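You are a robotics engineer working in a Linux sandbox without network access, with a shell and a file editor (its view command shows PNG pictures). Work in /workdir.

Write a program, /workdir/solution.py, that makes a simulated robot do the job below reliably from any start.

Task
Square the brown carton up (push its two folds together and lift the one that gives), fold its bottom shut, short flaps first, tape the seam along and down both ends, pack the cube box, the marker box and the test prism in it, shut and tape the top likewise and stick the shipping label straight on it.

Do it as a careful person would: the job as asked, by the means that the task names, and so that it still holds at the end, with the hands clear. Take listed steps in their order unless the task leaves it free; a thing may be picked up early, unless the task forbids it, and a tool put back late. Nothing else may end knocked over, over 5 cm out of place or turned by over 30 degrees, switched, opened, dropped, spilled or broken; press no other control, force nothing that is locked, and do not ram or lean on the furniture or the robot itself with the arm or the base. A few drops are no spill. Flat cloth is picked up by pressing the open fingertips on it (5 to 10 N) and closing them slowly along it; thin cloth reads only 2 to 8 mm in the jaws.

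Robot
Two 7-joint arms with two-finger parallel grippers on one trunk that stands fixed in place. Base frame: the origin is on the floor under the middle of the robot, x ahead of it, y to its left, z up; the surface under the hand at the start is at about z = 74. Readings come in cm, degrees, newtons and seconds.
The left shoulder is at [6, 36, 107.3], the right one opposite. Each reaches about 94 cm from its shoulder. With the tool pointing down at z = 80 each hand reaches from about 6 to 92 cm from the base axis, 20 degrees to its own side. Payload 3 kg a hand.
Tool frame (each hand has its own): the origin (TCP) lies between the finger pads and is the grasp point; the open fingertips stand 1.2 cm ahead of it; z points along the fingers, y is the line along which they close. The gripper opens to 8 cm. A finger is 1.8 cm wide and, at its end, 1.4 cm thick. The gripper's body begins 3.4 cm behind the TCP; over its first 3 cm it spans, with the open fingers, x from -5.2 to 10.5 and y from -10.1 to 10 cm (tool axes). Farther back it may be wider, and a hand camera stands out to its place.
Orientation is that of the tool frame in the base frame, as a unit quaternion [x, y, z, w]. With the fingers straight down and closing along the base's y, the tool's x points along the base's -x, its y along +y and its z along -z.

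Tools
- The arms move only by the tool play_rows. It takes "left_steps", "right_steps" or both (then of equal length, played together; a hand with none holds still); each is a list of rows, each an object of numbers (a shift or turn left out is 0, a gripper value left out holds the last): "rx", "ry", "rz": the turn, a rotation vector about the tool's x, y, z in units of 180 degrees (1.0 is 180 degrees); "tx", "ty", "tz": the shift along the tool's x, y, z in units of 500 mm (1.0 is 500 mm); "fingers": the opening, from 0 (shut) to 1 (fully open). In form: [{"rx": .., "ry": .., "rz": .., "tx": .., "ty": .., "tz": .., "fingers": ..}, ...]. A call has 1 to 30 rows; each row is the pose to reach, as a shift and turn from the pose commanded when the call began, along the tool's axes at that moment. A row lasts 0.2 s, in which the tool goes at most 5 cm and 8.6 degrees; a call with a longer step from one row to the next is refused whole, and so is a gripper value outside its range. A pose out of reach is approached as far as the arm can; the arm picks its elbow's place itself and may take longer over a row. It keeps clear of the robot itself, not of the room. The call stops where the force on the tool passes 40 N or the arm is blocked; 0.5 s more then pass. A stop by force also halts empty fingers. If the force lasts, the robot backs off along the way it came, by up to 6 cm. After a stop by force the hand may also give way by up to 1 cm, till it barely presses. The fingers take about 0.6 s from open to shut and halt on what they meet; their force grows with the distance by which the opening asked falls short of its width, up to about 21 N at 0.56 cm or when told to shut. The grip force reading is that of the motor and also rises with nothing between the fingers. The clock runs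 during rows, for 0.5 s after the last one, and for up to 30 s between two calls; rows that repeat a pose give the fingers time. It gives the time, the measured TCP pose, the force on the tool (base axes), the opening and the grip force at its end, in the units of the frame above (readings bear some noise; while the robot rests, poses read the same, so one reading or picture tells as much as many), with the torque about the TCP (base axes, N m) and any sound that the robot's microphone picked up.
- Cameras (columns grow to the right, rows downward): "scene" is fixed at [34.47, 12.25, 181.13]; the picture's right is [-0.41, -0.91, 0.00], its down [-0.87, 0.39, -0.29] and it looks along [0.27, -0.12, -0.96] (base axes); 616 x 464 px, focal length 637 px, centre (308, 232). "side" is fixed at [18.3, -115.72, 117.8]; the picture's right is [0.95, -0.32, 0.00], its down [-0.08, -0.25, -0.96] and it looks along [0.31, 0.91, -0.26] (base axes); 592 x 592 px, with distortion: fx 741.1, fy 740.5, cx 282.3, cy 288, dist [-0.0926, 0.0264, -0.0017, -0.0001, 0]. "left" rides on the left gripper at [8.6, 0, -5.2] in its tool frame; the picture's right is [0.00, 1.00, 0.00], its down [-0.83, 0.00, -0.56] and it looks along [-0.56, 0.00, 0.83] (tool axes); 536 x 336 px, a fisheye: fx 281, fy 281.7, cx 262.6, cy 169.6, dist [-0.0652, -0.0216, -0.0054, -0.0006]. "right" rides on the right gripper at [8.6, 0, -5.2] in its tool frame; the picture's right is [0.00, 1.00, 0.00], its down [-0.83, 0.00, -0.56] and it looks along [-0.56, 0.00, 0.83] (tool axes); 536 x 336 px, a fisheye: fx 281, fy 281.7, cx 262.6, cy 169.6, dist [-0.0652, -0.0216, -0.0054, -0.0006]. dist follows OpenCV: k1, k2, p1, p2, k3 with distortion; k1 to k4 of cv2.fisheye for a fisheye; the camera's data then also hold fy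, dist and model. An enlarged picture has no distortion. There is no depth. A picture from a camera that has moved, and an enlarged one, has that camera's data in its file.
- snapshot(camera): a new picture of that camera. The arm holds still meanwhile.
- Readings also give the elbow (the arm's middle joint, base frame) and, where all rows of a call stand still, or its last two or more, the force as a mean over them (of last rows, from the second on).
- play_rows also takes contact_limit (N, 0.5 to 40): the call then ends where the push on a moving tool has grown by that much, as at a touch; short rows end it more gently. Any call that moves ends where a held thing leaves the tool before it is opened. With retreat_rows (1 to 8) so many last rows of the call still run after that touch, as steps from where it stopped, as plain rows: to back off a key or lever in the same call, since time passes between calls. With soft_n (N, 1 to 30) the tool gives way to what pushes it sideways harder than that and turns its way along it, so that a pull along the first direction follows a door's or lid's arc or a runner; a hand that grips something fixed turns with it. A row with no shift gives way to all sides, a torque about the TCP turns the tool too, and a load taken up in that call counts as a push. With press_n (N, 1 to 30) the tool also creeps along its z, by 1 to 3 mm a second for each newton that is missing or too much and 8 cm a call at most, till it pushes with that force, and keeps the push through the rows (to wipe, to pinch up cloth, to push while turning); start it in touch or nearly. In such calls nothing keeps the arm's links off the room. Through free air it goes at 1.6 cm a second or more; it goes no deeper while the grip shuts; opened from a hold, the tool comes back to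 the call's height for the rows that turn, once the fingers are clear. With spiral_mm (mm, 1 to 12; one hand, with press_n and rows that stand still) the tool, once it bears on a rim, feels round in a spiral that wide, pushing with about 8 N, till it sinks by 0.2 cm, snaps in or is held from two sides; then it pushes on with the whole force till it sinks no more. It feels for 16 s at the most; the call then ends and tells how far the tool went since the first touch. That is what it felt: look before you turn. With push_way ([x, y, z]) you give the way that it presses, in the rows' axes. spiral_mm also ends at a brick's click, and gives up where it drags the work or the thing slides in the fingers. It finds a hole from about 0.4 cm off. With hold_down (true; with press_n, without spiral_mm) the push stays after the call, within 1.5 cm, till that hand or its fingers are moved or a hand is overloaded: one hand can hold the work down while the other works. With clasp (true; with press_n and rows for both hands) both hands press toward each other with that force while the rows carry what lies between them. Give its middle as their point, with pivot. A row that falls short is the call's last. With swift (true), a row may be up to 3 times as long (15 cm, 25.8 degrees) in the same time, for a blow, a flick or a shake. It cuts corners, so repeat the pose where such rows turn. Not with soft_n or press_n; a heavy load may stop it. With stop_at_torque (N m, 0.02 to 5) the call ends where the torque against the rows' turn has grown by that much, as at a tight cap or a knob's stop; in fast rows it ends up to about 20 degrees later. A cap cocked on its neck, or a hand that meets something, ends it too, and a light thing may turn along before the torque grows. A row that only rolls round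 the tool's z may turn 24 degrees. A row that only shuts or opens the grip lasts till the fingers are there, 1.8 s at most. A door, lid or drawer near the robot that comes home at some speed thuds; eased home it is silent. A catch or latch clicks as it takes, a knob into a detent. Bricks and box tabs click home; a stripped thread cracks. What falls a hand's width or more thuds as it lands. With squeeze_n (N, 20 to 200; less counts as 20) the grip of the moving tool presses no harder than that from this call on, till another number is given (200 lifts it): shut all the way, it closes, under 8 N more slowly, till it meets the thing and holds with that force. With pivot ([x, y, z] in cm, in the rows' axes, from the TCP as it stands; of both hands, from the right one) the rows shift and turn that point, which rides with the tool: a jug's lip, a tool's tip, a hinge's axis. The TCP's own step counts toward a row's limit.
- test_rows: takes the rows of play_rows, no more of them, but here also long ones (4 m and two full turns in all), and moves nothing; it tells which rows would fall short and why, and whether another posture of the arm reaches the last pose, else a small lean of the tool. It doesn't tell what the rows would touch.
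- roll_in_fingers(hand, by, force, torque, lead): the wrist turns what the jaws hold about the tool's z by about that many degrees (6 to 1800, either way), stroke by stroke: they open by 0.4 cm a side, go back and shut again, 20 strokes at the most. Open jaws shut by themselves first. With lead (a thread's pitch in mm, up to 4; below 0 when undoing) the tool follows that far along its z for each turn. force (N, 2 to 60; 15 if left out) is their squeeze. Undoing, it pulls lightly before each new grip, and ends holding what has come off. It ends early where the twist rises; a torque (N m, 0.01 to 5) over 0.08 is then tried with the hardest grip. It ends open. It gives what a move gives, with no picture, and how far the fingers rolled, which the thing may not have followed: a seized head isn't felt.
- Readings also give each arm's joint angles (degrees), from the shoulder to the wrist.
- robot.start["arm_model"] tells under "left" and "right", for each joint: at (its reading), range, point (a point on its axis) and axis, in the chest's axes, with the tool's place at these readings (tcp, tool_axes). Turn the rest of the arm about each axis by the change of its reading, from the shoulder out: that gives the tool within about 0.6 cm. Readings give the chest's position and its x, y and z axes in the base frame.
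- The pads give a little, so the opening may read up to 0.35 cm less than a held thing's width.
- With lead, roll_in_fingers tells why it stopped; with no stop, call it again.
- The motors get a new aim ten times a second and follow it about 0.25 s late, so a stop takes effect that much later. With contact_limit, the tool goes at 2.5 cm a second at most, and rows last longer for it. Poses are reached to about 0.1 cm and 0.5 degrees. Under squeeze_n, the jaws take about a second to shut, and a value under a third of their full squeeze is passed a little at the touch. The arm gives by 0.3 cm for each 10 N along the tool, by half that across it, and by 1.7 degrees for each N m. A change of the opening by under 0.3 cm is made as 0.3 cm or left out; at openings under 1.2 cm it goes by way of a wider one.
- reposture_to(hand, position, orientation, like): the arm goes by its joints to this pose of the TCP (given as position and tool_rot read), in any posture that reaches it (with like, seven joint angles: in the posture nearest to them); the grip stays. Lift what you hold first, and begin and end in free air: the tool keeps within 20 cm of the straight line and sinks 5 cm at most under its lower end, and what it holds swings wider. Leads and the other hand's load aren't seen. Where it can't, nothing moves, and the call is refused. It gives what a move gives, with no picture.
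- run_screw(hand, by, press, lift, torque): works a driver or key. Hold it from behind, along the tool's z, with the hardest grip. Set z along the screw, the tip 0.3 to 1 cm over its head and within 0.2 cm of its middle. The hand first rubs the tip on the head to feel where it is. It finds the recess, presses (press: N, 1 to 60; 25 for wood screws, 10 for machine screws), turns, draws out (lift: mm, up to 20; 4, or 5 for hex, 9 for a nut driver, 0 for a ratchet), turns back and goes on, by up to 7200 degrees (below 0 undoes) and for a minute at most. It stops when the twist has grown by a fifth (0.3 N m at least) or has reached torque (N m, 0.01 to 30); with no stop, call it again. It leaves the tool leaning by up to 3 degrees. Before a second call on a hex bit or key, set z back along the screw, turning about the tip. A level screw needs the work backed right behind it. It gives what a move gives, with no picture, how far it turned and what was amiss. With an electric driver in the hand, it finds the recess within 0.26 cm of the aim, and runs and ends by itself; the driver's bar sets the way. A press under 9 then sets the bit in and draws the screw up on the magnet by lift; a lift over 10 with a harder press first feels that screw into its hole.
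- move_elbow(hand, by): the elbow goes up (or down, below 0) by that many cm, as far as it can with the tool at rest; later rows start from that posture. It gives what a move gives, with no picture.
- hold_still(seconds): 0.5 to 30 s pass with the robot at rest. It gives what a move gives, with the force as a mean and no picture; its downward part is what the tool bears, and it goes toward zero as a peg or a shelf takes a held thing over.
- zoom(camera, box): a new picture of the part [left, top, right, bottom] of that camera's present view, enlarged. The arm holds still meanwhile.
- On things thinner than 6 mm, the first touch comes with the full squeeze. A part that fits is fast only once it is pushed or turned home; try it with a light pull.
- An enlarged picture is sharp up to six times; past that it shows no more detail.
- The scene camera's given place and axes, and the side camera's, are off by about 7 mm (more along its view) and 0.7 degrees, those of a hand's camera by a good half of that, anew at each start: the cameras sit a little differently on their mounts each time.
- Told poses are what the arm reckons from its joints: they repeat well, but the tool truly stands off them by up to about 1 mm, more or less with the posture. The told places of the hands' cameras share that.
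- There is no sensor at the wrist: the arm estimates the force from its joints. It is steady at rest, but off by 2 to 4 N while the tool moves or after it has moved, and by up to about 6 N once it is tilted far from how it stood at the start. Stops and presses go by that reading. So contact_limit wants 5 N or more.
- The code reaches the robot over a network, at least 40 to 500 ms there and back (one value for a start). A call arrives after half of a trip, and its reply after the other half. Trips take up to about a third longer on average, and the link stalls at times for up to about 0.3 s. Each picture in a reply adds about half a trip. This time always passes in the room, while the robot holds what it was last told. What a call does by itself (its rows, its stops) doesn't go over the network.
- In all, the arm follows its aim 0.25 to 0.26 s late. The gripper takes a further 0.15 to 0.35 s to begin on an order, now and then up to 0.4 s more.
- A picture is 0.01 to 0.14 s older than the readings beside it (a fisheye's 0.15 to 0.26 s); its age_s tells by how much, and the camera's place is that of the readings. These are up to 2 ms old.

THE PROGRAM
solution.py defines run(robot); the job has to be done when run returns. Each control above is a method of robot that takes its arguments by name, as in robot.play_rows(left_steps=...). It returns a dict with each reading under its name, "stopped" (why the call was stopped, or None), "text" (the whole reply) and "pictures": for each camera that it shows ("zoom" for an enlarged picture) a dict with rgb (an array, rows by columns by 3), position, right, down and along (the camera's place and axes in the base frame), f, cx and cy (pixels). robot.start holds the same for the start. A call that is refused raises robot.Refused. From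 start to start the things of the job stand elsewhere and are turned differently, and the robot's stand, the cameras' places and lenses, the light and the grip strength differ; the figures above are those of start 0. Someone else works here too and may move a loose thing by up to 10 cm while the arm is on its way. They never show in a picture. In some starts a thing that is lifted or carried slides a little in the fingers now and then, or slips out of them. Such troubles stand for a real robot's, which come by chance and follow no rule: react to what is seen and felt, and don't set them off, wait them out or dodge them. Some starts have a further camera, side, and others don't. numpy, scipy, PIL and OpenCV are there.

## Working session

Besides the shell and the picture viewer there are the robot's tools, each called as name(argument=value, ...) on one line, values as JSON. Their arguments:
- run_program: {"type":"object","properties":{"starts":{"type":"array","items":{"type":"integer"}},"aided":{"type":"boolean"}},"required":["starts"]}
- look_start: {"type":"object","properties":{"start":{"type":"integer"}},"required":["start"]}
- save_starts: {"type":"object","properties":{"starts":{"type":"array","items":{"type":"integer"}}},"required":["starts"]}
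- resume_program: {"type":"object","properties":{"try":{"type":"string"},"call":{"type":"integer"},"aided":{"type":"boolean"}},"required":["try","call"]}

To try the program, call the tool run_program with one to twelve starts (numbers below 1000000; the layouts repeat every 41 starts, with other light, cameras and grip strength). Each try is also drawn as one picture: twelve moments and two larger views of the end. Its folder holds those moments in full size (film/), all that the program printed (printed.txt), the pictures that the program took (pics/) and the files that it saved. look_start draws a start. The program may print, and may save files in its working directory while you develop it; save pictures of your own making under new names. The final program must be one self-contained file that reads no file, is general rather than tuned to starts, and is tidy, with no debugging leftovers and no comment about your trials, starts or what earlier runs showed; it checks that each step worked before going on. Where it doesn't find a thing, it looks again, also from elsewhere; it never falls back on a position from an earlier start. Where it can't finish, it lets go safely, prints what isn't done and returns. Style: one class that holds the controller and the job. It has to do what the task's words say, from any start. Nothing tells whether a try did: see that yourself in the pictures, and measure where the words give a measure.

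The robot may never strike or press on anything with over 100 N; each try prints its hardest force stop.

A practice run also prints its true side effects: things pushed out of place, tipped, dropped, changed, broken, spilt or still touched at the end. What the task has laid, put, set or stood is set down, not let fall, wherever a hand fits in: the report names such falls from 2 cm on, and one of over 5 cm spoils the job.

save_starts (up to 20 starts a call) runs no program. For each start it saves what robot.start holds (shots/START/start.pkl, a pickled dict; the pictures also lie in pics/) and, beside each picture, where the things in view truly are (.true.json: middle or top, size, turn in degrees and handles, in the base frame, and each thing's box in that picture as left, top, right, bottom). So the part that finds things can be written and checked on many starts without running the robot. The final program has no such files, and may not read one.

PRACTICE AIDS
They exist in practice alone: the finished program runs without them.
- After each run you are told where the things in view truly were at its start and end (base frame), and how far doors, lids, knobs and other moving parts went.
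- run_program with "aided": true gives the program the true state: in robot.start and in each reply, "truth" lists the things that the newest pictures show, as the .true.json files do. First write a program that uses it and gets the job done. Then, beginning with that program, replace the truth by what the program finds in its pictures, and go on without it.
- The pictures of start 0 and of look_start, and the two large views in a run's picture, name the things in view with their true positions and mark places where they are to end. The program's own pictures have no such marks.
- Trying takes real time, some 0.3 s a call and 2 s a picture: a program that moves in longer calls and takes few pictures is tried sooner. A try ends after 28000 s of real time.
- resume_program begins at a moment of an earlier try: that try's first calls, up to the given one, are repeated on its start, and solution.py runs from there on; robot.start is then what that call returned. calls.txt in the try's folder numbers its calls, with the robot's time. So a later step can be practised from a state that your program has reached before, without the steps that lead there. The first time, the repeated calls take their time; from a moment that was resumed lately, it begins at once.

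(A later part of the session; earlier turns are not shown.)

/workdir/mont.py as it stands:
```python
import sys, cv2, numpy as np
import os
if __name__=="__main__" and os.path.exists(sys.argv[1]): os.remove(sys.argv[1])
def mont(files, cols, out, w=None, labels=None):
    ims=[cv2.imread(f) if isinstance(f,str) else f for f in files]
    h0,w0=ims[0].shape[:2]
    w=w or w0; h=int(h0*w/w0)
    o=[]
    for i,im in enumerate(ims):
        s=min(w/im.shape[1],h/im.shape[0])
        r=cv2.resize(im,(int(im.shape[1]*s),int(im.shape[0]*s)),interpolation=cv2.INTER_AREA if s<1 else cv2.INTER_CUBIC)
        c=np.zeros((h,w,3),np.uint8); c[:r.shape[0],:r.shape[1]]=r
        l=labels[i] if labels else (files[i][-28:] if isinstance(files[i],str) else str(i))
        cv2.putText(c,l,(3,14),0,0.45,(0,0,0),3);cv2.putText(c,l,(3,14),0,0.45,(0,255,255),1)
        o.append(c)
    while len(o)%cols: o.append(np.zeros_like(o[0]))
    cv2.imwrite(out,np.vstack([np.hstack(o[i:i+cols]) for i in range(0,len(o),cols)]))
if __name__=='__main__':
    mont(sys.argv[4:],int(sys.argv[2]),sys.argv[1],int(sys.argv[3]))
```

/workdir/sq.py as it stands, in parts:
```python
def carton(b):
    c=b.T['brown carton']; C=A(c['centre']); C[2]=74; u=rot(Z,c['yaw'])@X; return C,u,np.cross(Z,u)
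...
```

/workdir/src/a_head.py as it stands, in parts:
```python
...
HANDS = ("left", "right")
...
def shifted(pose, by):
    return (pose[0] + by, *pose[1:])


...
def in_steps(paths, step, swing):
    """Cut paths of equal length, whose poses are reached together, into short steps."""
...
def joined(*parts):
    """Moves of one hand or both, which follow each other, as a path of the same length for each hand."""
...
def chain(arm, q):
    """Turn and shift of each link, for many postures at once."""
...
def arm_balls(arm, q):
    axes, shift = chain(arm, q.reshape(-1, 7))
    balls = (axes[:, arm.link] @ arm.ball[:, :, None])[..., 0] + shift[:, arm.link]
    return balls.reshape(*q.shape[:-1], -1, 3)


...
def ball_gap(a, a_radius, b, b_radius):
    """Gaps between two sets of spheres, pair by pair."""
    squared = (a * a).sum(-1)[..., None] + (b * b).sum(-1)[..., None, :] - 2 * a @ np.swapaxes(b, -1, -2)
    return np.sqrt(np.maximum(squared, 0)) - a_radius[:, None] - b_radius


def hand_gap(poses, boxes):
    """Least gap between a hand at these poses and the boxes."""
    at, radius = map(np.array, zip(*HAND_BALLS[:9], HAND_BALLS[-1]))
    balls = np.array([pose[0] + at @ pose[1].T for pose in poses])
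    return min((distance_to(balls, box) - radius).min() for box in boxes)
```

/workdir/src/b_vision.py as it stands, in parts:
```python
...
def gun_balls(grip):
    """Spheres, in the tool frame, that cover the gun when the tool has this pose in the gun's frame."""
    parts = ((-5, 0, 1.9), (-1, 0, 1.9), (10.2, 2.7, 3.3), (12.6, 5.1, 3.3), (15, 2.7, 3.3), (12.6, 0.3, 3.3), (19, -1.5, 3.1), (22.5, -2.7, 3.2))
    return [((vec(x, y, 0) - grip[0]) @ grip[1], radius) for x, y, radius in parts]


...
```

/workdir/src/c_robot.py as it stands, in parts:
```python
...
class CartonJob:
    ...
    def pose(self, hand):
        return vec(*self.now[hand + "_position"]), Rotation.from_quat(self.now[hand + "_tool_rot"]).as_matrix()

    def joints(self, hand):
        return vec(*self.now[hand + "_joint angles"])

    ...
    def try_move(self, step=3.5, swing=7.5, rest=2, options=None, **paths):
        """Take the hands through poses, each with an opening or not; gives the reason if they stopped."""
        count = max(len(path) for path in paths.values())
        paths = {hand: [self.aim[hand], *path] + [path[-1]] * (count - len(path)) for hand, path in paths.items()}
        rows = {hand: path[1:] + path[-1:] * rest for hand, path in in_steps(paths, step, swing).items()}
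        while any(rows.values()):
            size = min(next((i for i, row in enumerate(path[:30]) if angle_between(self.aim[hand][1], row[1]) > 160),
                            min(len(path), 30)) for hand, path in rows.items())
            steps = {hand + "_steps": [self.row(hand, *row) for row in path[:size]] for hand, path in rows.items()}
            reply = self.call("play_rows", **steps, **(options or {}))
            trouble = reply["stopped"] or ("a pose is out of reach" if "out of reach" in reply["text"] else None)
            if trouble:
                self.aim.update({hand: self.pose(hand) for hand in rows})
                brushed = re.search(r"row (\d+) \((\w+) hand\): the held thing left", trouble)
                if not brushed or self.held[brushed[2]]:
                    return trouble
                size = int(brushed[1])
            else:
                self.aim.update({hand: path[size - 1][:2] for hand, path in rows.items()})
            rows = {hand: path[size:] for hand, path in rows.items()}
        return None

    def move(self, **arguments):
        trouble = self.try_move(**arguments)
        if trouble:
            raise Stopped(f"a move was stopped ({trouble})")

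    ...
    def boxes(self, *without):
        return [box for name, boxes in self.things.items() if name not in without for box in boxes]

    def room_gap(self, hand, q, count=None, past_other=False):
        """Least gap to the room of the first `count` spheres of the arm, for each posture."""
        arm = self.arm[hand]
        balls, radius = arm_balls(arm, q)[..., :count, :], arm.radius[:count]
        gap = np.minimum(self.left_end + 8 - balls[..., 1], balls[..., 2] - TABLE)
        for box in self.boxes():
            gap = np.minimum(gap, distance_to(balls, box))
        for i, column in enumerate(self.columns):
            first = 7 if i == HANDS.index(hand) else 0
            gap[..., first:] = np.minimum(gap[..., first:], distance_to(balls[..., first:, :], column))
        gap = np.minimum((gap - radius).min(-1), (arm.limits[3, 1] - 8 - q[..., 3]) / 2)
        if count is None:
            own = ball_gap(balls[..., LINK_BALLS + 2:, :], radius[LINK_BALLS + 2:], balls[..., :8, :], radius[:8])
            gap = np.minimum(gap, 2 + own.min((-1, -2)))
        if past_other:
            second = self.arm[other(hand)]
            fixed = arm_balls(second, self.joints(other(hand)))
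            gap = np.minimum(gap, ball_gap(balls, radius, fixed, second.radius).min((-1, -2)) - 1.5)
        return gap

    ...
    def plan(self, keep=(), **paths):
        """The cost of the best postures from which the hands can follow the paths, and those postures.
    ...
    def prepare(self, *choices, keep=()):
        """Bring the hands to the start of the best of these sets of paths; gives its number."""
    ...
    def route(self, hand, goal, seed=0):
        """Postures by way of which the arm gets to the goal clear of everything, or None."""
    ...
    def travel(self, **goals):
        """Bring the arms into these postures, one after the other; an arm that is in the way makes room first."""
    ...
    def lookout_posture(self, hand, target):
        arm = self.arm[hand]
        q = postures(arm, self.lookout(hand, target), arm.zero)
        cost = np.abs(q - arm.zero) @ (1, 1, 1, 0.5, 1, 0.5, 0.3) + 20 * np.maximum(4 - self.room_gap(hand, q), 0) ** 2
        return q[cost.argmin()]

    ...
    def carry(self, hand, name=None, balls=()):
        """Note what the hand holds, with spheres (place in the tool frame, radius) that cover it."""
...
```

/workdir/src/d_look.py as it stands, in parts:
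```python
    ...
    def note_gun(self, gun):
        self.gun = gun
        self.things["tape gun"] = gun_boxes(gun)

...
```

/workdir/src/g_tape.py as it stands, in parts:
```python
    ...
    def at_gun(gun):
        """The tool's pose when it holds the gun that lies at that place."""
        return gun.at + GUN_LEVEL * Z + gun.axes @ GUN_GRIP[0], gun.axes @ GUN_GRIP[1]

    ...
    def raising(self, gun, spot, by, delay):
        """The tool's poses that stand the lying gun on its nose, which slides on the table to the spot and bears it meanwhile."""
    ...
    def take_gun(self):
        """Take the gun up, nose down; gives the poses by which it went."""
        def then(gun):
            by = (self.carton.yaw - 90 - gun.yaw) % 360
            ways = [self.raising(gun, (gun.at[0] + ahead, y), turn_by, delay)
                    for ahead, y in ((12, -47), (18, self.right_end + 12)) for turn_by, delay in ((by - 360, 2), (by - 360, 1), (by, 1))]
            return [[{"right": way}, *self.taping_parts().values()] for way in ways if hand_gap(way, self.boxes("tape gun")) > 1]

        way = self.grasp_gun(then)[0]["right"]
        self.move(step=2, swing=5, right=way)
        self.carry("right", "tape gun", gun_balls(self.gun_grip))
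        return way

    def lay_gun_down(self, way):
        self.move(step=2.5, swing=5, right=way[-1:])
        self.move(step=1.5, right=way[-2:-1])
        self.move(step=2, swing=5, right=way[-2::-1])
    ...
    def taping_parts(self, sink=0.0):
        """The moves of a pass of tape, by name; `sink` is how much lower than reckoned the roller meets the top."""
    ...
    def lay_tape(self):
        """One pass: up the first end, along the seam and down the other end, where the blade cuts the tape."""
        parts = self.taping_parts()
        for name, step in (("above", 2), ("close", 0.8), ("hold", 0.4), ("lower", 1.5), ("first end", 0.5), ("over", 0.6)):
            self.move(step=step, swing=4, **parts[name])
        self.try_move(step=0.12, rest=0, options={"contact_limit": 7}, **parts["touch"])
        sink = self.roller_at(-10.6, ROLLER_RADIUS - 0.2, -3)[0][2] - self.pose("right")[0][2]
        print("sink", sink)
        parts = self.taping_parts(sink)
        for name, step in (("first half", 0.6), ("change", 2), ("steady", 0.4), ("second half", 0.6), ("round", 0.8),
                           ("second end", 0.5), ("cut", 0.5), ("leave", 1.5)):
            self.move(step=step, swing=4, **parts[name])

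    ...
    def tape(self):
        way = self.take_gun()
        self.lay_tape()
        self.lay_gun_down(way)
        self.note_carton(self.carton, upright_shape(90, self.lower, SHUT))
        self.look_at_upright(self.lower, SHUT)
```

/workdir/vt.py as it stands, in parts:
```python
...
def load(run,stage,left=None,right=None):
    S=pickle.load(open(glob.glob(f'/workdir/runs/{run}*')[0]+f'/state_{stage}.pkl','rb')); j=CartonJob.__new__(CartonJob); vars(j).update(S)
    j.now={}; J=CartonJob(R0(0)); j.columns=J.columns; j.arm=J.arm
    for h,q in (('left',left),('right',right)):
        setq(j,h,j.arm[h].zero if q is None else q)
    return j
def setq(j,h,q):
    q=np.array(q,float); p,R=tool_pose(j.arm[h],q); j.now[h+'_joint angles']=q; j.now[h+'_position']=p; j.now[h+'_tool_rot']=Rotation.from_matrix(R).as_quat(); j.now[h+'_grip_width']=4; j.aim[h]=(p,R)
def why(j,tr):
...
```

```bash
cd /workdir; python - <<'EOF'
import re
p='src/c_robot.py'; s=open(p).read()
s=s.replace("""            gap = np.minimum(gap, 2 + own.min((-1, -2)))
""","""            gap = np.minimum(gap, 2 + own.min((-1, -2)))
        if count is None and self.held[hand] == "tape gun":
            roller_axis = chain(arm, q.reshape(-1, 7))[0][:, 6] @ arm.tool @ self.gun_grip[1][2]
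            gap = np.minimum(gap, 11 - 20 * np.abs(roller_axis[:, 2]).reshape(gap.shape))
""")
s=s.replace("""                self.aim.update({hand: self.pose(hand) for hand in rows})
                brushed""","""                self.aim.update({hand: self.pose(hand) for hand in (HANDS if reply["stopped"] else rows)})
                brushed""")
open(p,'w').write(s)
p='src/g_tape.py'; s=open(p).read()
s=s.replace("""            return [[{"right": way}, *self.taping_parts().values()] for way in ways if hand_gap(way, self.boxes("tape gun")) > 1]
""","""            return [[{"right": way}] for way in ways if hand_gap(way, self.boxes("tape gun")) > 1]
""")
s=s.replace("""        self.carry("right", "tape gun", gun_balls(self.gun_grip))
        return way

    def lay_gun_down(self, way):
        self.move(step=2.5, swing=5, right=way[-1:])
""","""        self.carry("right", "tape gun", gun_balls(self.gun_grip))
        return way, self.joints("right")

    def lay_gun_down(self, way, posture):
        self.travel(right=posture)
""")
s=s.replace("""        parts = self.taping_parts()
        for name, step in (("above", 2), ("close", 0.8)""","""        parts = self.taping_parts()
        self.prepare(joined(*parts.values()))
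        for name, step in (("close", 0.8)""")
s=s.replace("""        print("sink", sink)
        parts = self.taping_parts(sink)
        for name, step in (("first half", 0.6)""","""        parts = self.taping_parts(sink)
        for name, step in (("hold", 0.4), ("first half", 0.6)""")
s=s.replace("""        self.lay_gun_down(way)
""","""        self.lay_gun_down(*way)
""")
open(p,'w').write(s)
EOF
cat > t1.py <<'EOF'
from vt import *
j=load('052_start0','swivel',left=[37,14,3,122,2,39,-30])
setq(j,'left',j.lookout_posture('left',j.station.at)); setq(j,'right',j.lookout_posture('right',j.station.at))
q0=j.joints('right')
gun=j.gun; print(gun.at,gun.yaw)
grasp=j.at_gun(gun); down=[shifted(grasp,12*Z),grasp]
by=(j.carton.yaw-90-gun.yaw)%360
for ahead,y in ((12,-47),(18,j.right_end+12),(18,-55)):
  for tb,delay in ((by-360,2),(by-360,1),(by,1),(0,1),(90,1),(-90,1),(45,1),(-45,1)):
    setq(j,'right',q0); j.carry('right'); j.note_gun(gun)
    way=j.raising(gun,(gun.at[0]+ahead,y),tb,delay)
    hg=hand_gap(way,j.boxes('tape gun'))
    c,tr=j.plan(right=down+way)
    o=f'{ahead} {y:.0f} {tb:.0f} {delay} hg {hg:.1f} cost {c:.1f} {tr["right"][0].round()} -> {tr["right"][-1].round()}'
    if c<20 and hg>1:
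        setq(j,'right',tr['right'][-1]); j.carry('right','tape gun',gun_balls(j.gun_grip))
        c2,t2=j.plan(**joined(*j.taping_parts().values())); t=time.time()
        r=[j.route('right',t2['right'][0],s) is not None for s in range(3)]
        o+=f' tape {c2:.1f} {t2["right"][0].round()} route {r} {time.time()-t:.1f}'
    print(o)
EOF
OMP_NUM_THREADS=1 python t1.py
```

```text
[ 49.48 -63.33  74.  ] 0
12 -47 -158 2 hg 7.8 cost 2.5 [ -92.   27.   55.  137.  -35.   10. -190.] -> [ -10.  -12.  -12.  137.   92.   38. -116.] tape 20.1 [  75.  -35.  -76.  129. -122.   -2.   83.] route [True, True, True] 0.3
12 -47 -158 1 hg 13.4 cost 2.3 [  73.  -46. -111.  133.  -70.   25. -167.] -> [ 60. -52. -77. 146.  -1.  -1. -55.] tape 18.6 [  75.  -35.  -76.  129. -122.   -2.   83.] route [True, True, True] 0.3
12 -47 202 1 hg 18.1 cost 2.1 [ 45.  52. -78. 131.  94.  55.  89.] -> [  77.   42. -113.  139.  111.   76. -109.] tape 19.9 [  75.  -35.  -76.  129. -122.   -2.   83.] route [True, True, True] 0.4
12 -47 0 1 hg 10.4 cost 1274.8 [ -88.   25.   52.  138.  -26.    8. -196.] -> [ -21.   14.   -8.  108.   20.  122. -176.]
12 -47 90 1 hg 5.1 cost 10.2 [ 23.  22. -50. 132.  73.  27.  93.] -> [ 93.  53. -98. 126. -15.  56.  92.] tape 19.0 [  75.  -35.  -76.  129. -122.   -2.   83.] route [True, True, True] 0.3
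12 -47 -90 1 hg 16.0 cost 1.7 [  73.  -46. -111.  133.  -70.   25. -167.] -> [  97.  -56. -102.   89.   11.   86.  -98.] tape 19.3 [  75.  -35.  -76.  129. -122.   -2.   83.] route [True, True, True] 0.4
12 -47 45 1 hg 7.7 cost 8.4 [ 45.  49. -77. 131.  92.  52.  89.] -> [ 55.  69. -87.  77.   4. 112.  98.] tape 19.5 [  75.  -35.  -76.  129. -122.   -2.   83.] route [True, True, True] 0.3
12 -47 -45 1 hg 15.0 cost 268.6 [  72.  -48. -110.  133.  -72.   27. -166.] -> [ 162.  -81. -122.    6.   -2.  162. -111.]
18 -60 -158 2 hg 11.2 cost 1.7 [  73.  -46. -111.  133.  -70.   25. -167.] -> [ 71. -68. -89. 120. -33.  18. -41.] tape 18.6 [  75.  -35.  -76.  129. -122.   -2.   83.] route [True, True, True] 0.3
18 -60 -158 1 hg 16.3 cost 1.7 [  73.  -46. -111.  133.  -70.   25. -167.] -> [ 71. -55. -90. 122.   2.  15. -66.] tape 18.7 [  75.  -35.  -76.  129. -122.   -2.   83.] route [True, True, True] 0.3
18 -60 202 1 hg 28.1 cost 2.1 [ 45.  52. -78. 131.  94.  55.  89.] -> [  36.   28.  -82.  115.  102.   73. -111.] tape 19.8 [  75.  -35.  -76.  129. -122.   -2.   83.] route [True, True, True] 0.4
18 -60 0 1 hg 17.2 cost 3061.9 [-111.   56.   75.  132.  -79.   34. -164.] -> [  -1.   48.  -17.   62.   -2.  146. -196.]
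18 -60 90 1 hg 19.6 cost 1.7 [ 27.  25. -55. 132.  75.  29.  92.] -> [ 67.  60. -93. 117.  -4.  42.  80.] tape 19.0 [  75.  -35.  -76.  129. -122.   -2.   83.] route [True, True, True] 0.3
18 -60 -90 1 hg 19.6 cost 231.3 [  64.  -84.  -95.  132.  -96.   59. -163.] -> [145. -78. -99.   6. -14. 133. -96.]
18 -60 45 1 hg 15.5 cost 3.4 [ 45.  49. -77. 131.  92.  52.  89.] -> [ 31.  74. -87.  55.   9. 111.  93.] tape 19.8 [  75.  -35.  -76.  129. -122.   -2.   83.] route [True, True, True] 0.3
18 -60 -45 1 hg 21.4 cost 3059.0 [  72.  -48. -110.  133.  -72.   27. -166.] -> [159. -89. -92.   6.  24. 178. -48.]
18 -55 -158 2 hg 9.3 cost 1.7 [  73.  -46. -111.  133.  -70.   25. -167.] -> [ 72. -65. -89. 126. -39.  12. -33.] tape 18.4 [  76.  -36.  -76.  130. -121.   -1.   82.] route [True, True, True] 0.3
18 -55 -158 1 hg 14.7 cost 1.7 [  73.  -46. -111.  133.  -70.   25. -167.] -> [ 71. -53. -87. 128.   0.   8. -62.] tape 18.6 [  75.  -35.  -76.  129. -122.   -2.   83.] route [True, True, True] 0.3
18 -55 202 1 hg 24.7 cost 2.1 [ 45.  52. -78. 131.  94.  55.  89.] -> [  51.   28.  -91.  121.  105.   69. -111.] tape 19.8 [  75.  -35.  -76.  129. -122.   -2.   83.] route [True, True, True] 0.4
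18 -55 0 1 hg 12.3 cost 2617.0 [ -90.   26.   53.  138.  -31.    9. -193.] -> [ -12.   34.   10.   75.    4.  140. -167.]
18 -55 90 1 hg 14.6 cost 1.7 [ 23.  22. -50. 132.  73.  27.  93.] -> [ 73.  55. -92. 117. -12.  49.  87.] tape 18.9 [  75.  -35.  -76.  129. -122.   -2.   83.] route [True, True, True] 0.3
18 -55 -90 1 hg 17.3 cost 1.7 [  73.  -46. -111.  133.  -70.   25. -167.] -> [ 120.  -67. -112.   46.    7.  107.  -96.] tape 19.8 [  75.  -35.  -76.  129. -122.   -2.   83.] route [True, True, True] 0.5
18 -55 45 1 hg 11.7 cost 5.1 [ 45.  49. -77. 131.  92.  52.  89.] -> [ 34.  73. -85.  54.   7. 115.  95.] tape 20.8 [  75.  -34.  -76.  128. -125.   -3.   87.] route [True, True, True] 0.3
18 -55 -45 1 hg 17.9 cost 2867.1 [  65.  -78.  -97.  131.  -93.   53. -162.] -> [ 97. -57. -77.  93.  29. 139. -50.]
```

```bash
cd /workdir; cat > t1.py <<'EOF'
from vt import *
j=load('052_start0','swivel',left=[37,14,3,122,2,39,-30])
setq(j,'left',j.lookout_posture('left',j.station.at)); setq(j,'right',j.lookout_posture('right',j.station.at))
parts=j.taping_parts()
c,t=j.plan(**joined(*parts.values())); print(c,why(j,t))
print([ (k,len(next(iter(in_steps(joined(*list(parts.values())[:i+1]),4.5,9).values())))) for i,k in enumerate(parts)])
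for i,(a,b) in enumerate(zip(t['left'],t['right'])):
    G=ball_gap(arm_balls(j.arm['left'],a),j.arm['left'].radius,arm_balls(j.arm['right'],b),j.arm['right'].radius); H=G[17:,17:].min(); G[17:,17:]=99
    if i%2==0: print(i,a.round(),b.round(),round(G.min(),1),np.unravel_index(G.argmin(),G.shape)[0],np.unravel_index(G.argmin(),G.shape)[1],round(H,1))
EOF
OMP_NUM_THREADS=1 python t1.py; ./mk first=tape last=tape from=052_start0:swivel plans
```

```text
11.682091973102683 l[40, 6, 0, 117, 3, 52, -29] margin 23(j7) gap 8.0@6 sp 14 | r[75, -35, -76, 129, -122, -2, 83] margin 14(j7) gap 6.3@63 sp 16 | mutual 2.2 at [27, 13, 22] of 73
[('above', 2), ('close', 6), ('hold', 7), ('lower', 13), ('first end', 17), ('over', 23), ('touch', 24), ('first half', 28), ('change', 47), ('steady', 48), ('second half', 51), ('round', 61), ('second end', 64), ('cut', 68), ('leave', 73)]
0 [ 40.   6.   0. 117.   3.  52. -29.] [  75.  -35.  -76.  129. -122.   -2.   83.] 17.3 13 22 17.3
2 [ 40.   8.   1. 119.   3.  49. -30.] [  75.  -35.  -76.  129. -122.   -2.   83.] 17.1 13 22 17.8
4 [ 40.  12.   1. 122.   3.  42. -30.] [  75.  -35.  -76.  129. -122.   -2.   83.] 17.6 12 22 19.5
6 [ 40.  15.   1. 123.   3.  38. -30.] [  75.  -35.  -76.  129. -122.   -2.   83.] 17.7 12 22 20.7
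8 [ 40.  15.   1. 123.   3.  38. -30.] [  86.  -51.  -91.  128. -128.   -1.   85.] 21.5 13 22 22.7
10 [ 40.  15.   1. 123.   3.  38. -30.] [  92.  -63. -103.  123. -129.   -7.   86.] 26.0 13 22 26.1
12 [ 40.  15.   1. 123.   3.  38. -30.] [  97.  -73. -114.  117. -126.  -16.   87.] 30.4 13 22 28.4
14 [ 40.  15.   1. 123.   3.  38. -30.] [  95.  -72. -110.  121. -125.  -13.   88.] 28.2 13 22 27.0
16 [ 40.  15.   1. 123.   3.  38. -30.] [  95.  -62. -107.  121. -121.  -16.   92.] 27.9 13 22 27.3
18 [ 40.  15.   1. 123.   3.  38. -30.] [  89.  -62.  -95.  130. -126.   -1.   87.] 21.4 13 22 22.3
20 [ 40.  15.   1. 123.   3.  38. -30.] [  86.  -54.  -84.  135. -129.   10.   87.] 15.5 13 22 17.1
22 [ 40.  15.   1. 123.   3.  38. -30.] [  84.  -49.  -76.  138. -129.   15.   86.] 11.9 13 22 13.9
24 [ 40.  15.   1. 123.   3.  38. -30.] [  85.  -51.  -78.  138. -131.   16.   87.] 11.7 13 22 13.4
26 [ 40.  15.   1. 123.   3.  38. -30.] [  90.  -50.  -72.  142. -131.   26.   94.] 5.1 13 22 7.6
28 [ 39.  10.   0. 124.   3.  42. -31.] [  93.  -49.  -70.  144. -130.   30.   97.] 2.6 13 22 3.7
30 [ 35.  10.  -2. 121.   5.  45. -39.] [  93.  -49.  -70.  144. -130.   30.   97.] 6.1 10 22 7.6
32 [ 31.  10.  -2. 120.  10.  42. -53.] [  93.  -49.  -70.  144. -130.   30.   97.] 7.9 10 22 11.6
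34 [ 27.  10.   1. 122.  22.  36. -78.] [  93.  -49.  -70.  144. -130.   30.   97.] 8.3 10 22 13.2
36 [  22.   11.    6.  122.   36.   36. -106.] [  93.  -49.  -70.  144. -130.   30.   97.] 9.2 10 22 13.4
38 [  17.   14.    9.  119.   48.   40. -131.] [  93.  -49.  -70.  144. -130.   30.   97.] 11.3 10 22 13.9
40 [  13.   17.   12.  115.   54.   48. -151.] [  93.  -49.  -70.  144. -130.   30.   97.] 14.0 10 22 14.5
42 [  10.   22.   13.  109.   55.   58. -168.] [  93.  -49.  -70.  144. -130.   30.   97.] 16.6 10 22 13.5
44 [   7.   28.   15.  101.   53.   68. -181.] [  93.  -49.  -70.  144. -130.   30.   97.] 18.9 10 22 12.6
46 [   8.   27.   16.  108.   56.   63. -185.] [  93.  -49.  -70.  144. -130.   30.   97.] 15.2 10 22 10.4
48 [   9.   28.   16.  108.   57.   62. -186.] [  96.  -47.  -69.  144. -129.   34.   99.] 12.7 10 27 10.2
50 [   9.   28.   16.  108.   57.   62. -186.] [ 105.  -43.  -67.  143. -126.   40.  105.] 8.7 10 27 9.9
52 [   9.   28.   16.  108.   57.   62. -186.] [ 109.  -34.  -62.  141. -118.   46.   98.] 7.2 16 22 10.5
54 [   9.   28.   16.  108.   57.   62. -186.] [ 117.  -20.  -61.  135. -108.   52.   89.] 3.7 16 27 12.6
56 [   9.   28.   16.  108.   57.   62. -186.] [ 123.   -1.  -64.  131. -100.   52.   84.] 3.4 16 25 12.3
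58 [   9.   28.   16.  108.   57.   62. -186.] [123.  18. -62. 125. -90.  50.  75.] 2.4 16 26 13.2
60 [   9.   28.   16.  108.   57.   62. -186.] [121.  28. -58. 121. -86.  50.  71.] 3.7 16 26 13.5
62 [   9.   28.   16.  108.   57.   62. -186.] [119.  31. -56. 122. -87.  48.  76.] 6.0 16 19 11.8
64 [   9.   28.   16.  108.   57.   62. -186.] [118.  30. -58. 125. -91.  43.  87.] 7.2 14 10 9.4
66 [   9.   28.   16.  108.   57.   62. -186.] [ 121.   14.  -67.  132. -103.   40.  101.] 6.7 16 25 7.2
68 [   8.   28.   16.  105.   55.   64. -184.] [123.  14. -65. 128. -96.  40.  96.] 6.3 16 25 10.2
70 [   7.   26.   15.  100.   53.   70. -179.] [ 128.   -7.  -69.  131. -102.   50.   92.] 7.3 16 25 11.2
72 [   6.   25.   14.   94.   51.   75. -174.] [ 121.  -31.  -61.  133. -107.   56.   88.] 7.8 15 22 12.2
resume 052_start0 call 130
```

resume_program(try="052_start0", call=130, aided=true)

```text
start 0: the program ran to its end; ended at 488 s after 44 calls; force stops 0; side effects: none; picture: runs/053_start0/film.png
truly, at the start (base frame, cm): brown carton middle [59.2, -11.2, 74.2], turned -86.0 degrees; cube box middle [45.8, 42.3, 75.5], turned -3.0 degrees; brown carton inside top [54.8, -11.6, 82.3], turned -86.0 degrees; marker box middle [51.3, 20.2, 75.7], turned 110.0 degrees; test prism middle [58.3, 35.9, 75.8], turned 150.0 degrees; shipping label middle [71.8, 23.9, 81.5], turned -61.0 degrees; brown carton left bottom flap middle [50.3, -8.9, 74.8], turned to 0.0 degrees (shut 90.0, open 0.0); brown carton front bottom flap middle [50.1, -11.9, 74.2], turned to 0.0 degrees (shut 90.0, open 0.0); brown carton left wall middle [59.0, -8.2, 74.8], turned to 2.0 degrees (shut 90.0, open 0.0); brown carton back bottom flap middle [51.3, -27.9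, 75.1], turned to 0.0 degrees (shut 90.0, open 0.0); brown carton back wall middle [60.4, -27.2, 75.1], turned to 178.0 degrees (shut 90.0, open 0.0); brown carton right bottom flap middle [51.9, -30.8, 74.5], turned to -0.0 degrees (shut 90.0, open 0.0); brown carton right wall middle [60.7, -30.2, 74.5], turned to 2.0 degrees (shut 90.0, open 0.0); brown carton left top flap middle [67.7, -7.6, 74.8], turned to 0.0 degrees (shut 90.0, open 0.0); brown carton front top flap middle [68.3, -10.5, 74.2], turned to 0.0 degrees (shut 90.0, open 0.0); brown carton back top flap middle [69.5, -26.5, 75.1], turned to 0.0 degrees (shut 90.0, open 0.0)
truly, at the end (base frame, cm): brown carton middle [46.7, -14.7, 87.1], turned -65.0 degrees; cube box middle [45.8, 42.3, 75.5], turned -3.0 degrees; brown carton inside top [54.2, -11.2, 91.6], turned -65.0 degrees; marker box middle [51.3, 20.2, 75.7], turned 110.0 degrees; test prism middle [58.3, 35.9, 75.8], turned 150.0 degrees; shipping label middle [71.8, 23.9, 81.5], turned -61.0 degrees; brown carton left bottom flap middle [51.2, -4.8, 91.8], turned to 90.0 degrees (shut 90.0, open 0.0); brown carton left wall middle [49.5, -1.1, 87.1], turned to 89.6 degrees (shut 90.0, open 0.0); brown carton front bottom flap middle [50.4, -13.0, 92.2], turned to 90.2 degrees (shut 90.0, open 0.0); brown carton right bottom flap middle [57.2, -17.7, 91.8], turned to 90.0 degrees (shut 90.0, open 0.0); brown carton back bottom flap middle [57.9, -9.6, 92.2], turned to 90.1 degrees (shut 90.0, open 0.0); brown carton right wall middle [58.9, -21.4, 87.1], turned to 89.6 degrees (shut 90.0, open 0.0); brown carton left top flap middle [49.5, -1.1, 78.4], turned to -0.0 degrees (shut 90.0, open 0.0); brown carton back wall middle [61.6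, -7.9, 87.1], turned to 90.4 degrees (shut 90.0, open 0.0); brown carton front top flap middle [46.8, -14.7, 78.0], turned to 0.5 degrees (shut 90.0, open 0.0); brown carton right top flap middle [58.9, -21.4, 78.4], turned to 0.0 degrees (shut 90.0, open 0.0)
truly, parts that move: brown carton left bottom flap turns from 90 (shut) to 0 (open) degrees: 0 at the start, 0 to 145.8 on the way, 90 at the end; brown carton front bottom flap turns from 90 (shut) to 0 (open) degrees: 0 at the start, -90.7 to 90.3 on the way, 90.2 at the end; brown carton left wall turns from 90 (shut) to 0 (open) degrees: 2 at the start, 2 to 91.8 on the way, 89.6 at the end; brown carton back bottom flap turns from 90 (shut) to 0 (open) degrees: 0 at the start, -89.8 to 90.3 on the way, 90.1 at the end; brown carton back wall turns from 90 (shut) to 0 (open) degrees: 178 at the start, 88.2 to 178 on the way, 90.4 at the end; brown carton right bottom flap turns from 90 (shut) to 0 (open) degrees: -0 at the start, -0 to 150.5 on the way, 90 at the end; brown carton right wall turns from 90 (shut) to 0 (open) degrees: 2 at the start, 2 to 91.8 on the way, 89.6 at the end; brown carton left top flap turns from 90 (shut) to 0 (open) degrees: 0 at the start, 0 to 0 on the way, -0 at the end
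costs [17]
! 147 stopped in row 14 (right hand): the force on the tool changed by as much as was asked; the commanded pose now lies on the row's line, as far along as the tool got heard: rip
saw [ 54.3 -11.1] y-65.0 o89.6 f[85. 90. 91. 90.] s0.90 | C[46.7, -14.7, 87.1] y-65 t90 I[54.2, -11.2, 91.6] w[89.6] b90,90,90,90 t0,0,-,-0 
== tape call 174 t 487 cpu 4
```

```bash
cd /workdir; grep -v '^## plan' runs/053_start0/log.txt | cut -c1-250; ls runs/053_start0/pics | tail
```

```text
131 repo t344 l[ 39.7  10.  115. ] F[-0.2  0.8  1. ] g8.00 q[ 36 -29   0 138   3  64 -24] r[ 54.5 -63.3  99.2] F[-0.1  1.4  1.3] g7.96 q[  60  -40  -92  134  -52   33 -178]
132 hold t345 l[ 39.7  10.  115. ] F[-0.3  0.8  0.9] g8.00 q[ 36 -29   0 138   3  64 -24] r[ 54.5 -63.3  99.2] F[-0.2  1.5  1.4] g7.96 q[  60  -40  -92  134  -52   33 -178]
134 repo t348 l[ 39.7  10.  115. ] F[-0.4  0.4  0.9] g8.00 q[ 36 -29   0 138   3  64 -24] r[ 54.3 -63.4  89.2] F[1.3 1.6 2.4] g7.96 q[  76  -41 -114  134  -65   21 -169]
135 play t351 l[ 39.7  10.  115. ] F[ 0.4 -0.5  1.5] g8.00 q[ 36 -29   0 138   3  64 -24] r[ 54.3 -63.5  77.2] F[-0.2  1.7  1.9] g5.45 q[  94  -50 -137  124  -88   11 -152]
136 play t353 l[ 39.7  10.  115. ] F[ 0.3 -0.4  1.5] g8.00 q[ 36 -29   0 138   3  64 -24] r[ 54.3 -63.5  77.2] F[-0.2  2.   2. ] g2.20 q[  94  -50 -137  124  -88   11 -152]
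137 play t360 l[ 39.7  10.  115. ] F[0.3 0.4 1.8] g8.00 q[ 36 -29   0 138   3  64 -24] r[ 74.  -54.7  91.9] F[ 0.4  3.  -3. ] g2.20 q[ 119  -59 -123   80  -18   67  -95]
138 play t366 l[ 39.7  10.  115. ] F[-0.5 -0.6  0.6] g8.00 q[ 36 -29   0 138   3  64 -24] r[ 65.6 -64.9 112.8] F[ 2.1  4.3 -1.1] g2.20 q[ 71 -52 -90 122  11  15 -73]
139 repo t370 l[ 50.3  -2.3 103.8] F[-0.5  1.5  1.6] g8.00 q[  6   7  35 117  -3  53 -26] r[ 65.5 -64.8 112.8] F[ 2.   3.2 -0.2] g2.20 q[ 70 -52 -90 122  11  15 -73]
140 repo t373 l[ 50.3  -2.2 103.8] F[-1.4  0.9  1.9] g8.00 q[  6   7  35 117  -2  52 -26] r[ 67.5 -49.4 120.9] F[ 2.1  2.4 -0.8] g2.20 q[ 73 -44 -83 126 -56   7   6]
141 repo t375 l[ 50.3  -2.2 103.8] F[-1.8  0.4  1.7] g8.00 q[  6   7  35 117  -2  52 -26] r[ 61.4 -30.5 116.9] F[2.4 3.5 0. ] g2.20 q[  76  -38  -76  131 -119    0   79]
## costs [17]
142 play t379 l[50.3 -2.3 94.4] F[ 1.3  1.9 10.5] g4.96 q[  8  16  32 122  -9  40 -22] r[ 61.4 -30.5 117. ] F[2.2 3.3 0. ] g2.20 q[  76  -38  -76  131 -119    0   79]
143 play t381 l[50.3 -2.2 93.7] F[-0.3  2.  16.9] g4.88 q[  9  17  32 122 -10  39 -21] r[ 61.4 -30.5 117. ] F[2.2 3.3 0. ] g2.20 q[  76  -38  -76  131 -119    0   79]
144 play t385 l[50.3 -2.2 93.7] F[-0.   1.7 16.4] g4.88 q[  9  17  32 122 -10  39 -21] r[ 64.5 -38.5  96.8] F[ 3.2  3.7 -0.1] g2.20 q[  97  -72 -115  119 -119  -17   80]
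145 play t390 l[50.4 -2.2 93.7] F[ 0.3  1.7 14.9] g4.90 q[  9  17  32 122 -10  39 -21] r[ 63.8 -36.8 104.6] F[ 3.3  4.8 -1.2] g2.20 q[  95  -61 -108  122 -116  -17   88] !None ['heard: rip, rip']
146 play t397 l[50.3 -2.3 93.7] F[ 0.2  3.4 15.3] g4.90 q[  9  17  32 122 -10  39 -21] r[ 59.1 -24.9 112.8] F[2.3 2.5 1.1] g2.20 q[  84  -51  -76  138 -128   16   84]
147 play t400 l[50.3 -2.3 93.7] F[0.4 1.2 2.7] g5.00 q[  9  17  32 122 -10  39 -21] r[ 59.  -24.9 111.6] F[1.8 4.  2.2] g2.20 q[  85  -52  -78  139 -130   17   85] !stopped in row 14 (right hand): the force on the tool changed by as much as was asked
## ! 147 stopped in row 14 (right hand): the force on the tool changed by as much as was asked; the commanded pose now lies on the row's line, as far along as the tool got heard: rip
148 play t402 l[50.4 -2.3 93.7] F[-0.7  3.  16.7] g5.00 q[  9  17  32 122 -10  39 -21] r[ 59.  -25.  111.6] F[1.9 4.  1.2] g2.20 q[  85  -52  -78  139 -130   18   85]
149 play t407 l[50.4 -2.3 93.7] F[ 0.2  2.2 16.6] g5.00 q[  9  17  32 122 -10  39 -21] r[ 55.  -14.6 111.6] F[ 2.4  1.2 11.8] g2.20 q[  94  -52  -71  144 -130   31   95] !None ['heard: rip, rip, rip']
150 play t414 l[60.1  2.2 98.6] F[-0.3  1.1 -0.7] g0.00 q[ -29   31   58  115   30   40 -145] r[ 55.  -14.6 111.6] F[ 2.1  2.9 10.6] g2.20 q[  94  -52  -71  144 -130   31   95]
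151 play t418 l[57.3 -0.7 95.5] F[-0.   1.1 -0.1] g0.00 q[ -30   45   62  111   24   47 -167] r[ 55.  -14.6 111.6] F[1.9 2.7 9.8] g2.20 q[  94  -52  -71  144 -130   31   95]
152 play t420 l[57.3 -0.8 94.1] F[-2.3  1.4  9.8] g0.00 q[ -29   46   61  111   23   46 -168] r[ 55.  -14.6 111.6] F[2.1 2.9 9.4] g2.20 q[  94  -52  -71  144 -130   31   95]
153 play t425 l[57.3 -0.8 94.1] F[-1.9  1.2 10.1] g0.00 q[ -29   46   61  111   23   46 -168] r[ 51.1  -5.  111.3] F[1.4 4.9 3.5] g2.20 q[ 107  -45  -68  144 -127   41  104] !None ['heard: rip, rip, rip']
154 play t432 l[57.4 -0.8 94.1] F[-1.1  0.3 10.1] g0.00 q[ -29   46   61  111   23   46 -168] r[ 43.4  14.1 104.9] F[3.2 2.5 1. ] g2.20 q[124  22 -62 124 -88  49  73]
155 play t434 l[57.4 -0.8 94.1] F[-1.3  1.7 10. ] g0.00 q[ -29   46   61  111   23   46 -168] r[ 42.9  15.2 102.2] F[2.1 2.8 1.8] g2.20 q[122  29 -59 122 -85  49  72]
156 play t438 l[57.4 -0.8 94.2] F[-0.6  0.7 10.2] g0.00 q[ -29   46   61  111   23   46 -168] r[43.3 14.2 95.5] F[1.2 5.7 1.7] g2.20 q[118  37 -55 122 -86  45  81]
157 play t444 l[57.4 -0.8 94.2] F[-0.2 -0.5 10.3] g0.00 q[ -29   46   61  111   23   46 -168] r[ 44.4  11.5 101.2] F[ 2.4  3.1 -0.3] g2.24 q[121  21 -64 128 -96  38 100]
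158 play t448 l[ 62.9   1.5 106.5] F[-0.1  0.5  0.1] g0.00 q[ -31   42   63   97   22   62 -159] r[ 46.8   5.8 116.8] F[ 2.4  4.2 -0.6] g2.20 q[ 119  -28  -60  134 -107   54   89]
159 repo t451 l[ 62.9   1.5 106.5] F[0.7 1.3 0.4] g0.00 q[ -31   42   63   97   22   62 -159] r[ 32.6  10.6 123.9] F[ 3.4  4.9 -0.8] g2.20 q[ 80 -26 -18 137 -94  24  36] !None ['heard: snap']
160 repo t453 l[ 62.9   1.5 106.5] F[0.  1.4 0.8] g0.00 q[ -31   42   63   97   22   62 -159] r[ 47.6 -14.8 139.8] F[ 2.   5.1 -1.4] g2.20 q[ 58 -45 -25 131 -13  34 -36]
161 repo t455 l[ 62.9   1.5 106.5] F[-0.3  0.6  0.1] g0.00 q[ -31   42   63   97   22   62 -159] r[ 63.1 -34.5 129.7] F[ 2.3  4.3 -0.6] g2.20 q[ 76 -53 -63 125 -15  30 -45]
162 repo t457 l[ 62.9   1.4 106.5] F[-0.8  0.6  1.1] g0.00 q[ -31   42   63   97   22   62 -159] r[ 65.6 -64.9 112.8] F[1.7 3.8 0.5] g2.20 q[ 71 -52 -90 122  10  15 -73]
163 play t461 l[ 62.9   1.5 106.5] F[0.5 1.1 0.2] g0.00 q[ -31   42   63   97   22   62 -159] r[ 65.6 -64.5  94.8] F[2.  3.  0.2] g2.20 q[  79  -69 -105  125    4    3  -85]
164 play t467 l[ 62.9   1.5 106.5] F[-2.3  2.2 -0.1] g0.00 q[ -31   42   63   97   22   62 -159] r[ 67.8 -50.2  88.2] F[ 0.8  0.5 -4.3] g2.20 q[ 118  -51 -122   99  -36   63 -110]
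165 play t472 l[ 62.9   1.5 106.5] F[-0.3  1.4  0.4] g0.00 q[ -31   42   63   97   22   62 -159] r[ 54.2 -63.2  77.3] F[-0.1  2.4 -0. ] g2.20 q[  94  -50 -136  125  -89   12 -150]
166 play t474 l[ 62.9   1.5 106.5] F[-0.5  1.3  0.5] g0.00 q[ -31   42   63   97   22   62 -159] r[ 54.1 -63.1  77.3] F[0.2 1.6 0.8] g5.49 q[  94  -50 -136  125  -88   12 -151]
167 play t476 l[ 62.9   1.5 106.5] F[-0.8  1.2 -0.4] g0.00 q[ -31   42   63   97   22   62 -159] r[ 54.2 -63.1  89.2] F[1.  1.1 1.6] g5.49 q[  76  -40 -114  134  -63   20 -170]
168 repo t478 l[ 49.5   2.3 103.1] F[ 0.2  0.2 -0.6] g0.00 q[  2   6  32 117  12  62 -91] r[ 54.2 -63.1  89.3] F[0.9 1.1 2.2] g5.49 q[  76  -40 -114  134  -63   20 -170]
169 repo t481 l[ 39.7  10.  115. ] F[ 0.8  0.4 -0.2] g0.00 q[ 36 -28   0 137   4  64 -23] r[ 54.2 -63.1  89.3] F[1.  0.9 1.6] g5.49 q[  76  -40 -114  134  -63   20 -170]
170 repo t483 l[ 39.7  10.  115. ] F[0.6 0.7 1.1] g0.00 q[ 36 -28   0 137   4  64 -23] r[ 51.8 -52.2 108.1] F[1.1 1.4 1. ] g5.49 q[  45  -42  -64  141  -33   46 -112]
171 repo t486 l[ 39.7  10.  115. ] F[1.3 0.8 0.4] g0.00 q[ 36 -28   0 137   4  64 -23] r[ 39.7 -36.  115. ] F[1.6 1.1 1.8] g5.49 q[ 14 -45 -14 147  -4  72 -54]
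172 hold t487 l[ 39.7  10.  115. ] F[1.1 0.7 0.5] g0.00 q[ 36 -28   0 137   4  64 -23] r[ 39.7 -36.  115. ] F[1.6 1.1 1.8] g5.49 q[ 14 -45 -14 147  -4  72 -54]
## saw [ 54.3 -11.1] y-65.0 o89.6 f[85. 90. 91. 90.] s0.90 | C[46.7, -14.7, 87.1] y-65 t90 I[54.2, -11.2, 91.6] w[89.6] b90,90,90,90 t0,0,-,-0 
## == tape call 174 t 487 cpu 4
164_zoom.json
164_zoom.png
168_right.json
168_right.png
213_zoom.json
213_zoom.png
214_zoom.json
214_zoom.png
```

View /workdir/runs/053_start0/film.png

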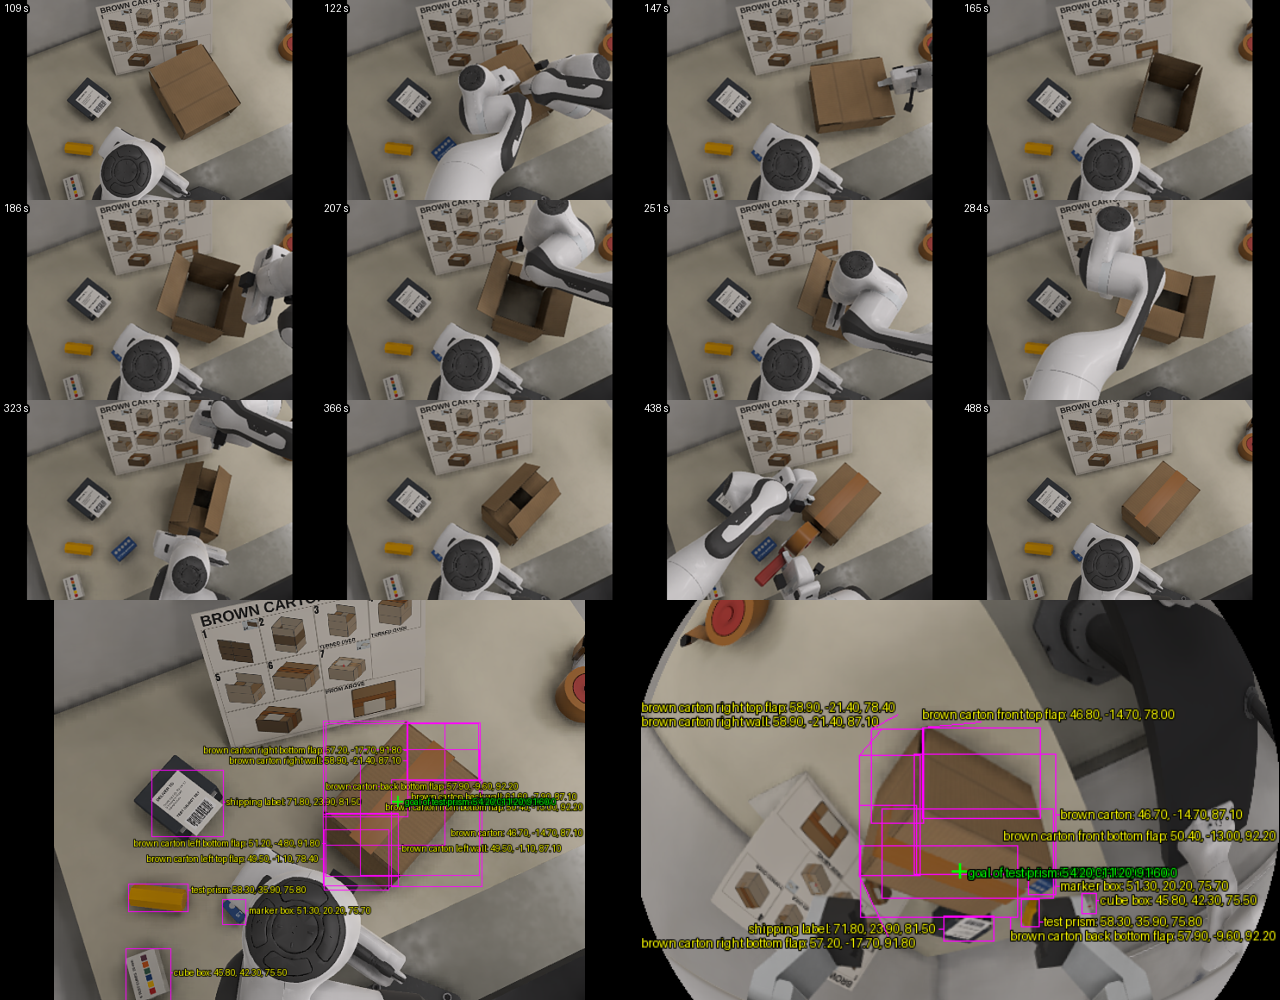

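```bash
cd /workdir; ls runs/053_start0/film; cat mont.py; python - <<'EOF'
import cv2,glob
from mont import mont
fs=['runs/053_start0/pics/213_zoom.png','runs/053_start0/pics/214_zoom.png']
ims=[cv2.imread(f) for f in fs]; print([i.shape for i in ims])
cv2.imwrite('v/a.png',cv2.hconcat([cv2.resize(i,(640,int(640*i.shape[0]/i.shape[1]))) [:400] for i in ims]))
EOF
```

```text
00_109s.png
01_122s.png
02_147s.png
03_165s.png
04_186s.png
05_207s.png
06_251s.png
07_284s.png
08_323s.png
09_366s.png
10_438s.png
11_488s.png
import sys, cv2, numpy as np
import os
if __name__=="__main__" and os.path.exists(sys.argv[1]): os.remove(sys.argv[1])
def mont(files, cols, out, w=None, labels=None):
    ims=[cv2.imread(f) if isinstance(f,str) else f for f in files]
    h0,w0=ims[0].shape[:2]
    w=w or w0; h=int(h0*w/w0)
    o=[]
    for i,im in enumerate(ims):
        s=min(w/im.shape[1],h/im.shape[0])
        r=cv2.resize(im,(int(im.shape[1]*s),int(im.shape[0]*s)),interpolation=cv2.INTER_AREA if s<1 else cv2.INTER_CUBIC)
        c=np.zeros((h,w,3),np.uint8); c[:r.shape[0],:r.shape[1]]=r
        l=labels[i] if labels else (files[i][-28:] if isinstance(files[i],str) else str(i))
        cv2.putText(c,l,(3,14),0,0.45,(0,0,0),3);cv2.putText(c,l,(3,14),0,0.45,(0,255,255),1)
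        o.append(c)
    while len(o)%cols: o.append(np.zeros_like(o[0]))
    cv2.imwrite(out,np.vstack([np.hstack(o[i:i+cols]) for i in range(0,len(o),cols)]))
if __name__=='__main__':
    mont(sys.argv[4:],int(sys.argv[2]),sys.argv[1],int(sys.argv[3]))
[(536, 536, 3), (536, 536, 3)]
```

```bash
cd /workdir; python - <<'EOF'
import cv2,glob
from mont import mont
a=cv2.imread('runs/053_start0/film/10_438s.png'); b=cv2.imread('runs/053_start0/film/11_488s.png'); print(a.shape)
mont(['runs/053_start0/pics/213_zoom.png','runs/053_start0/pics/214_zoom.png',a[100:400,200:500],b[100:400,200:500]],4,'v/a.png',400)
EOF
```

```text
(400, 640, 3)
```

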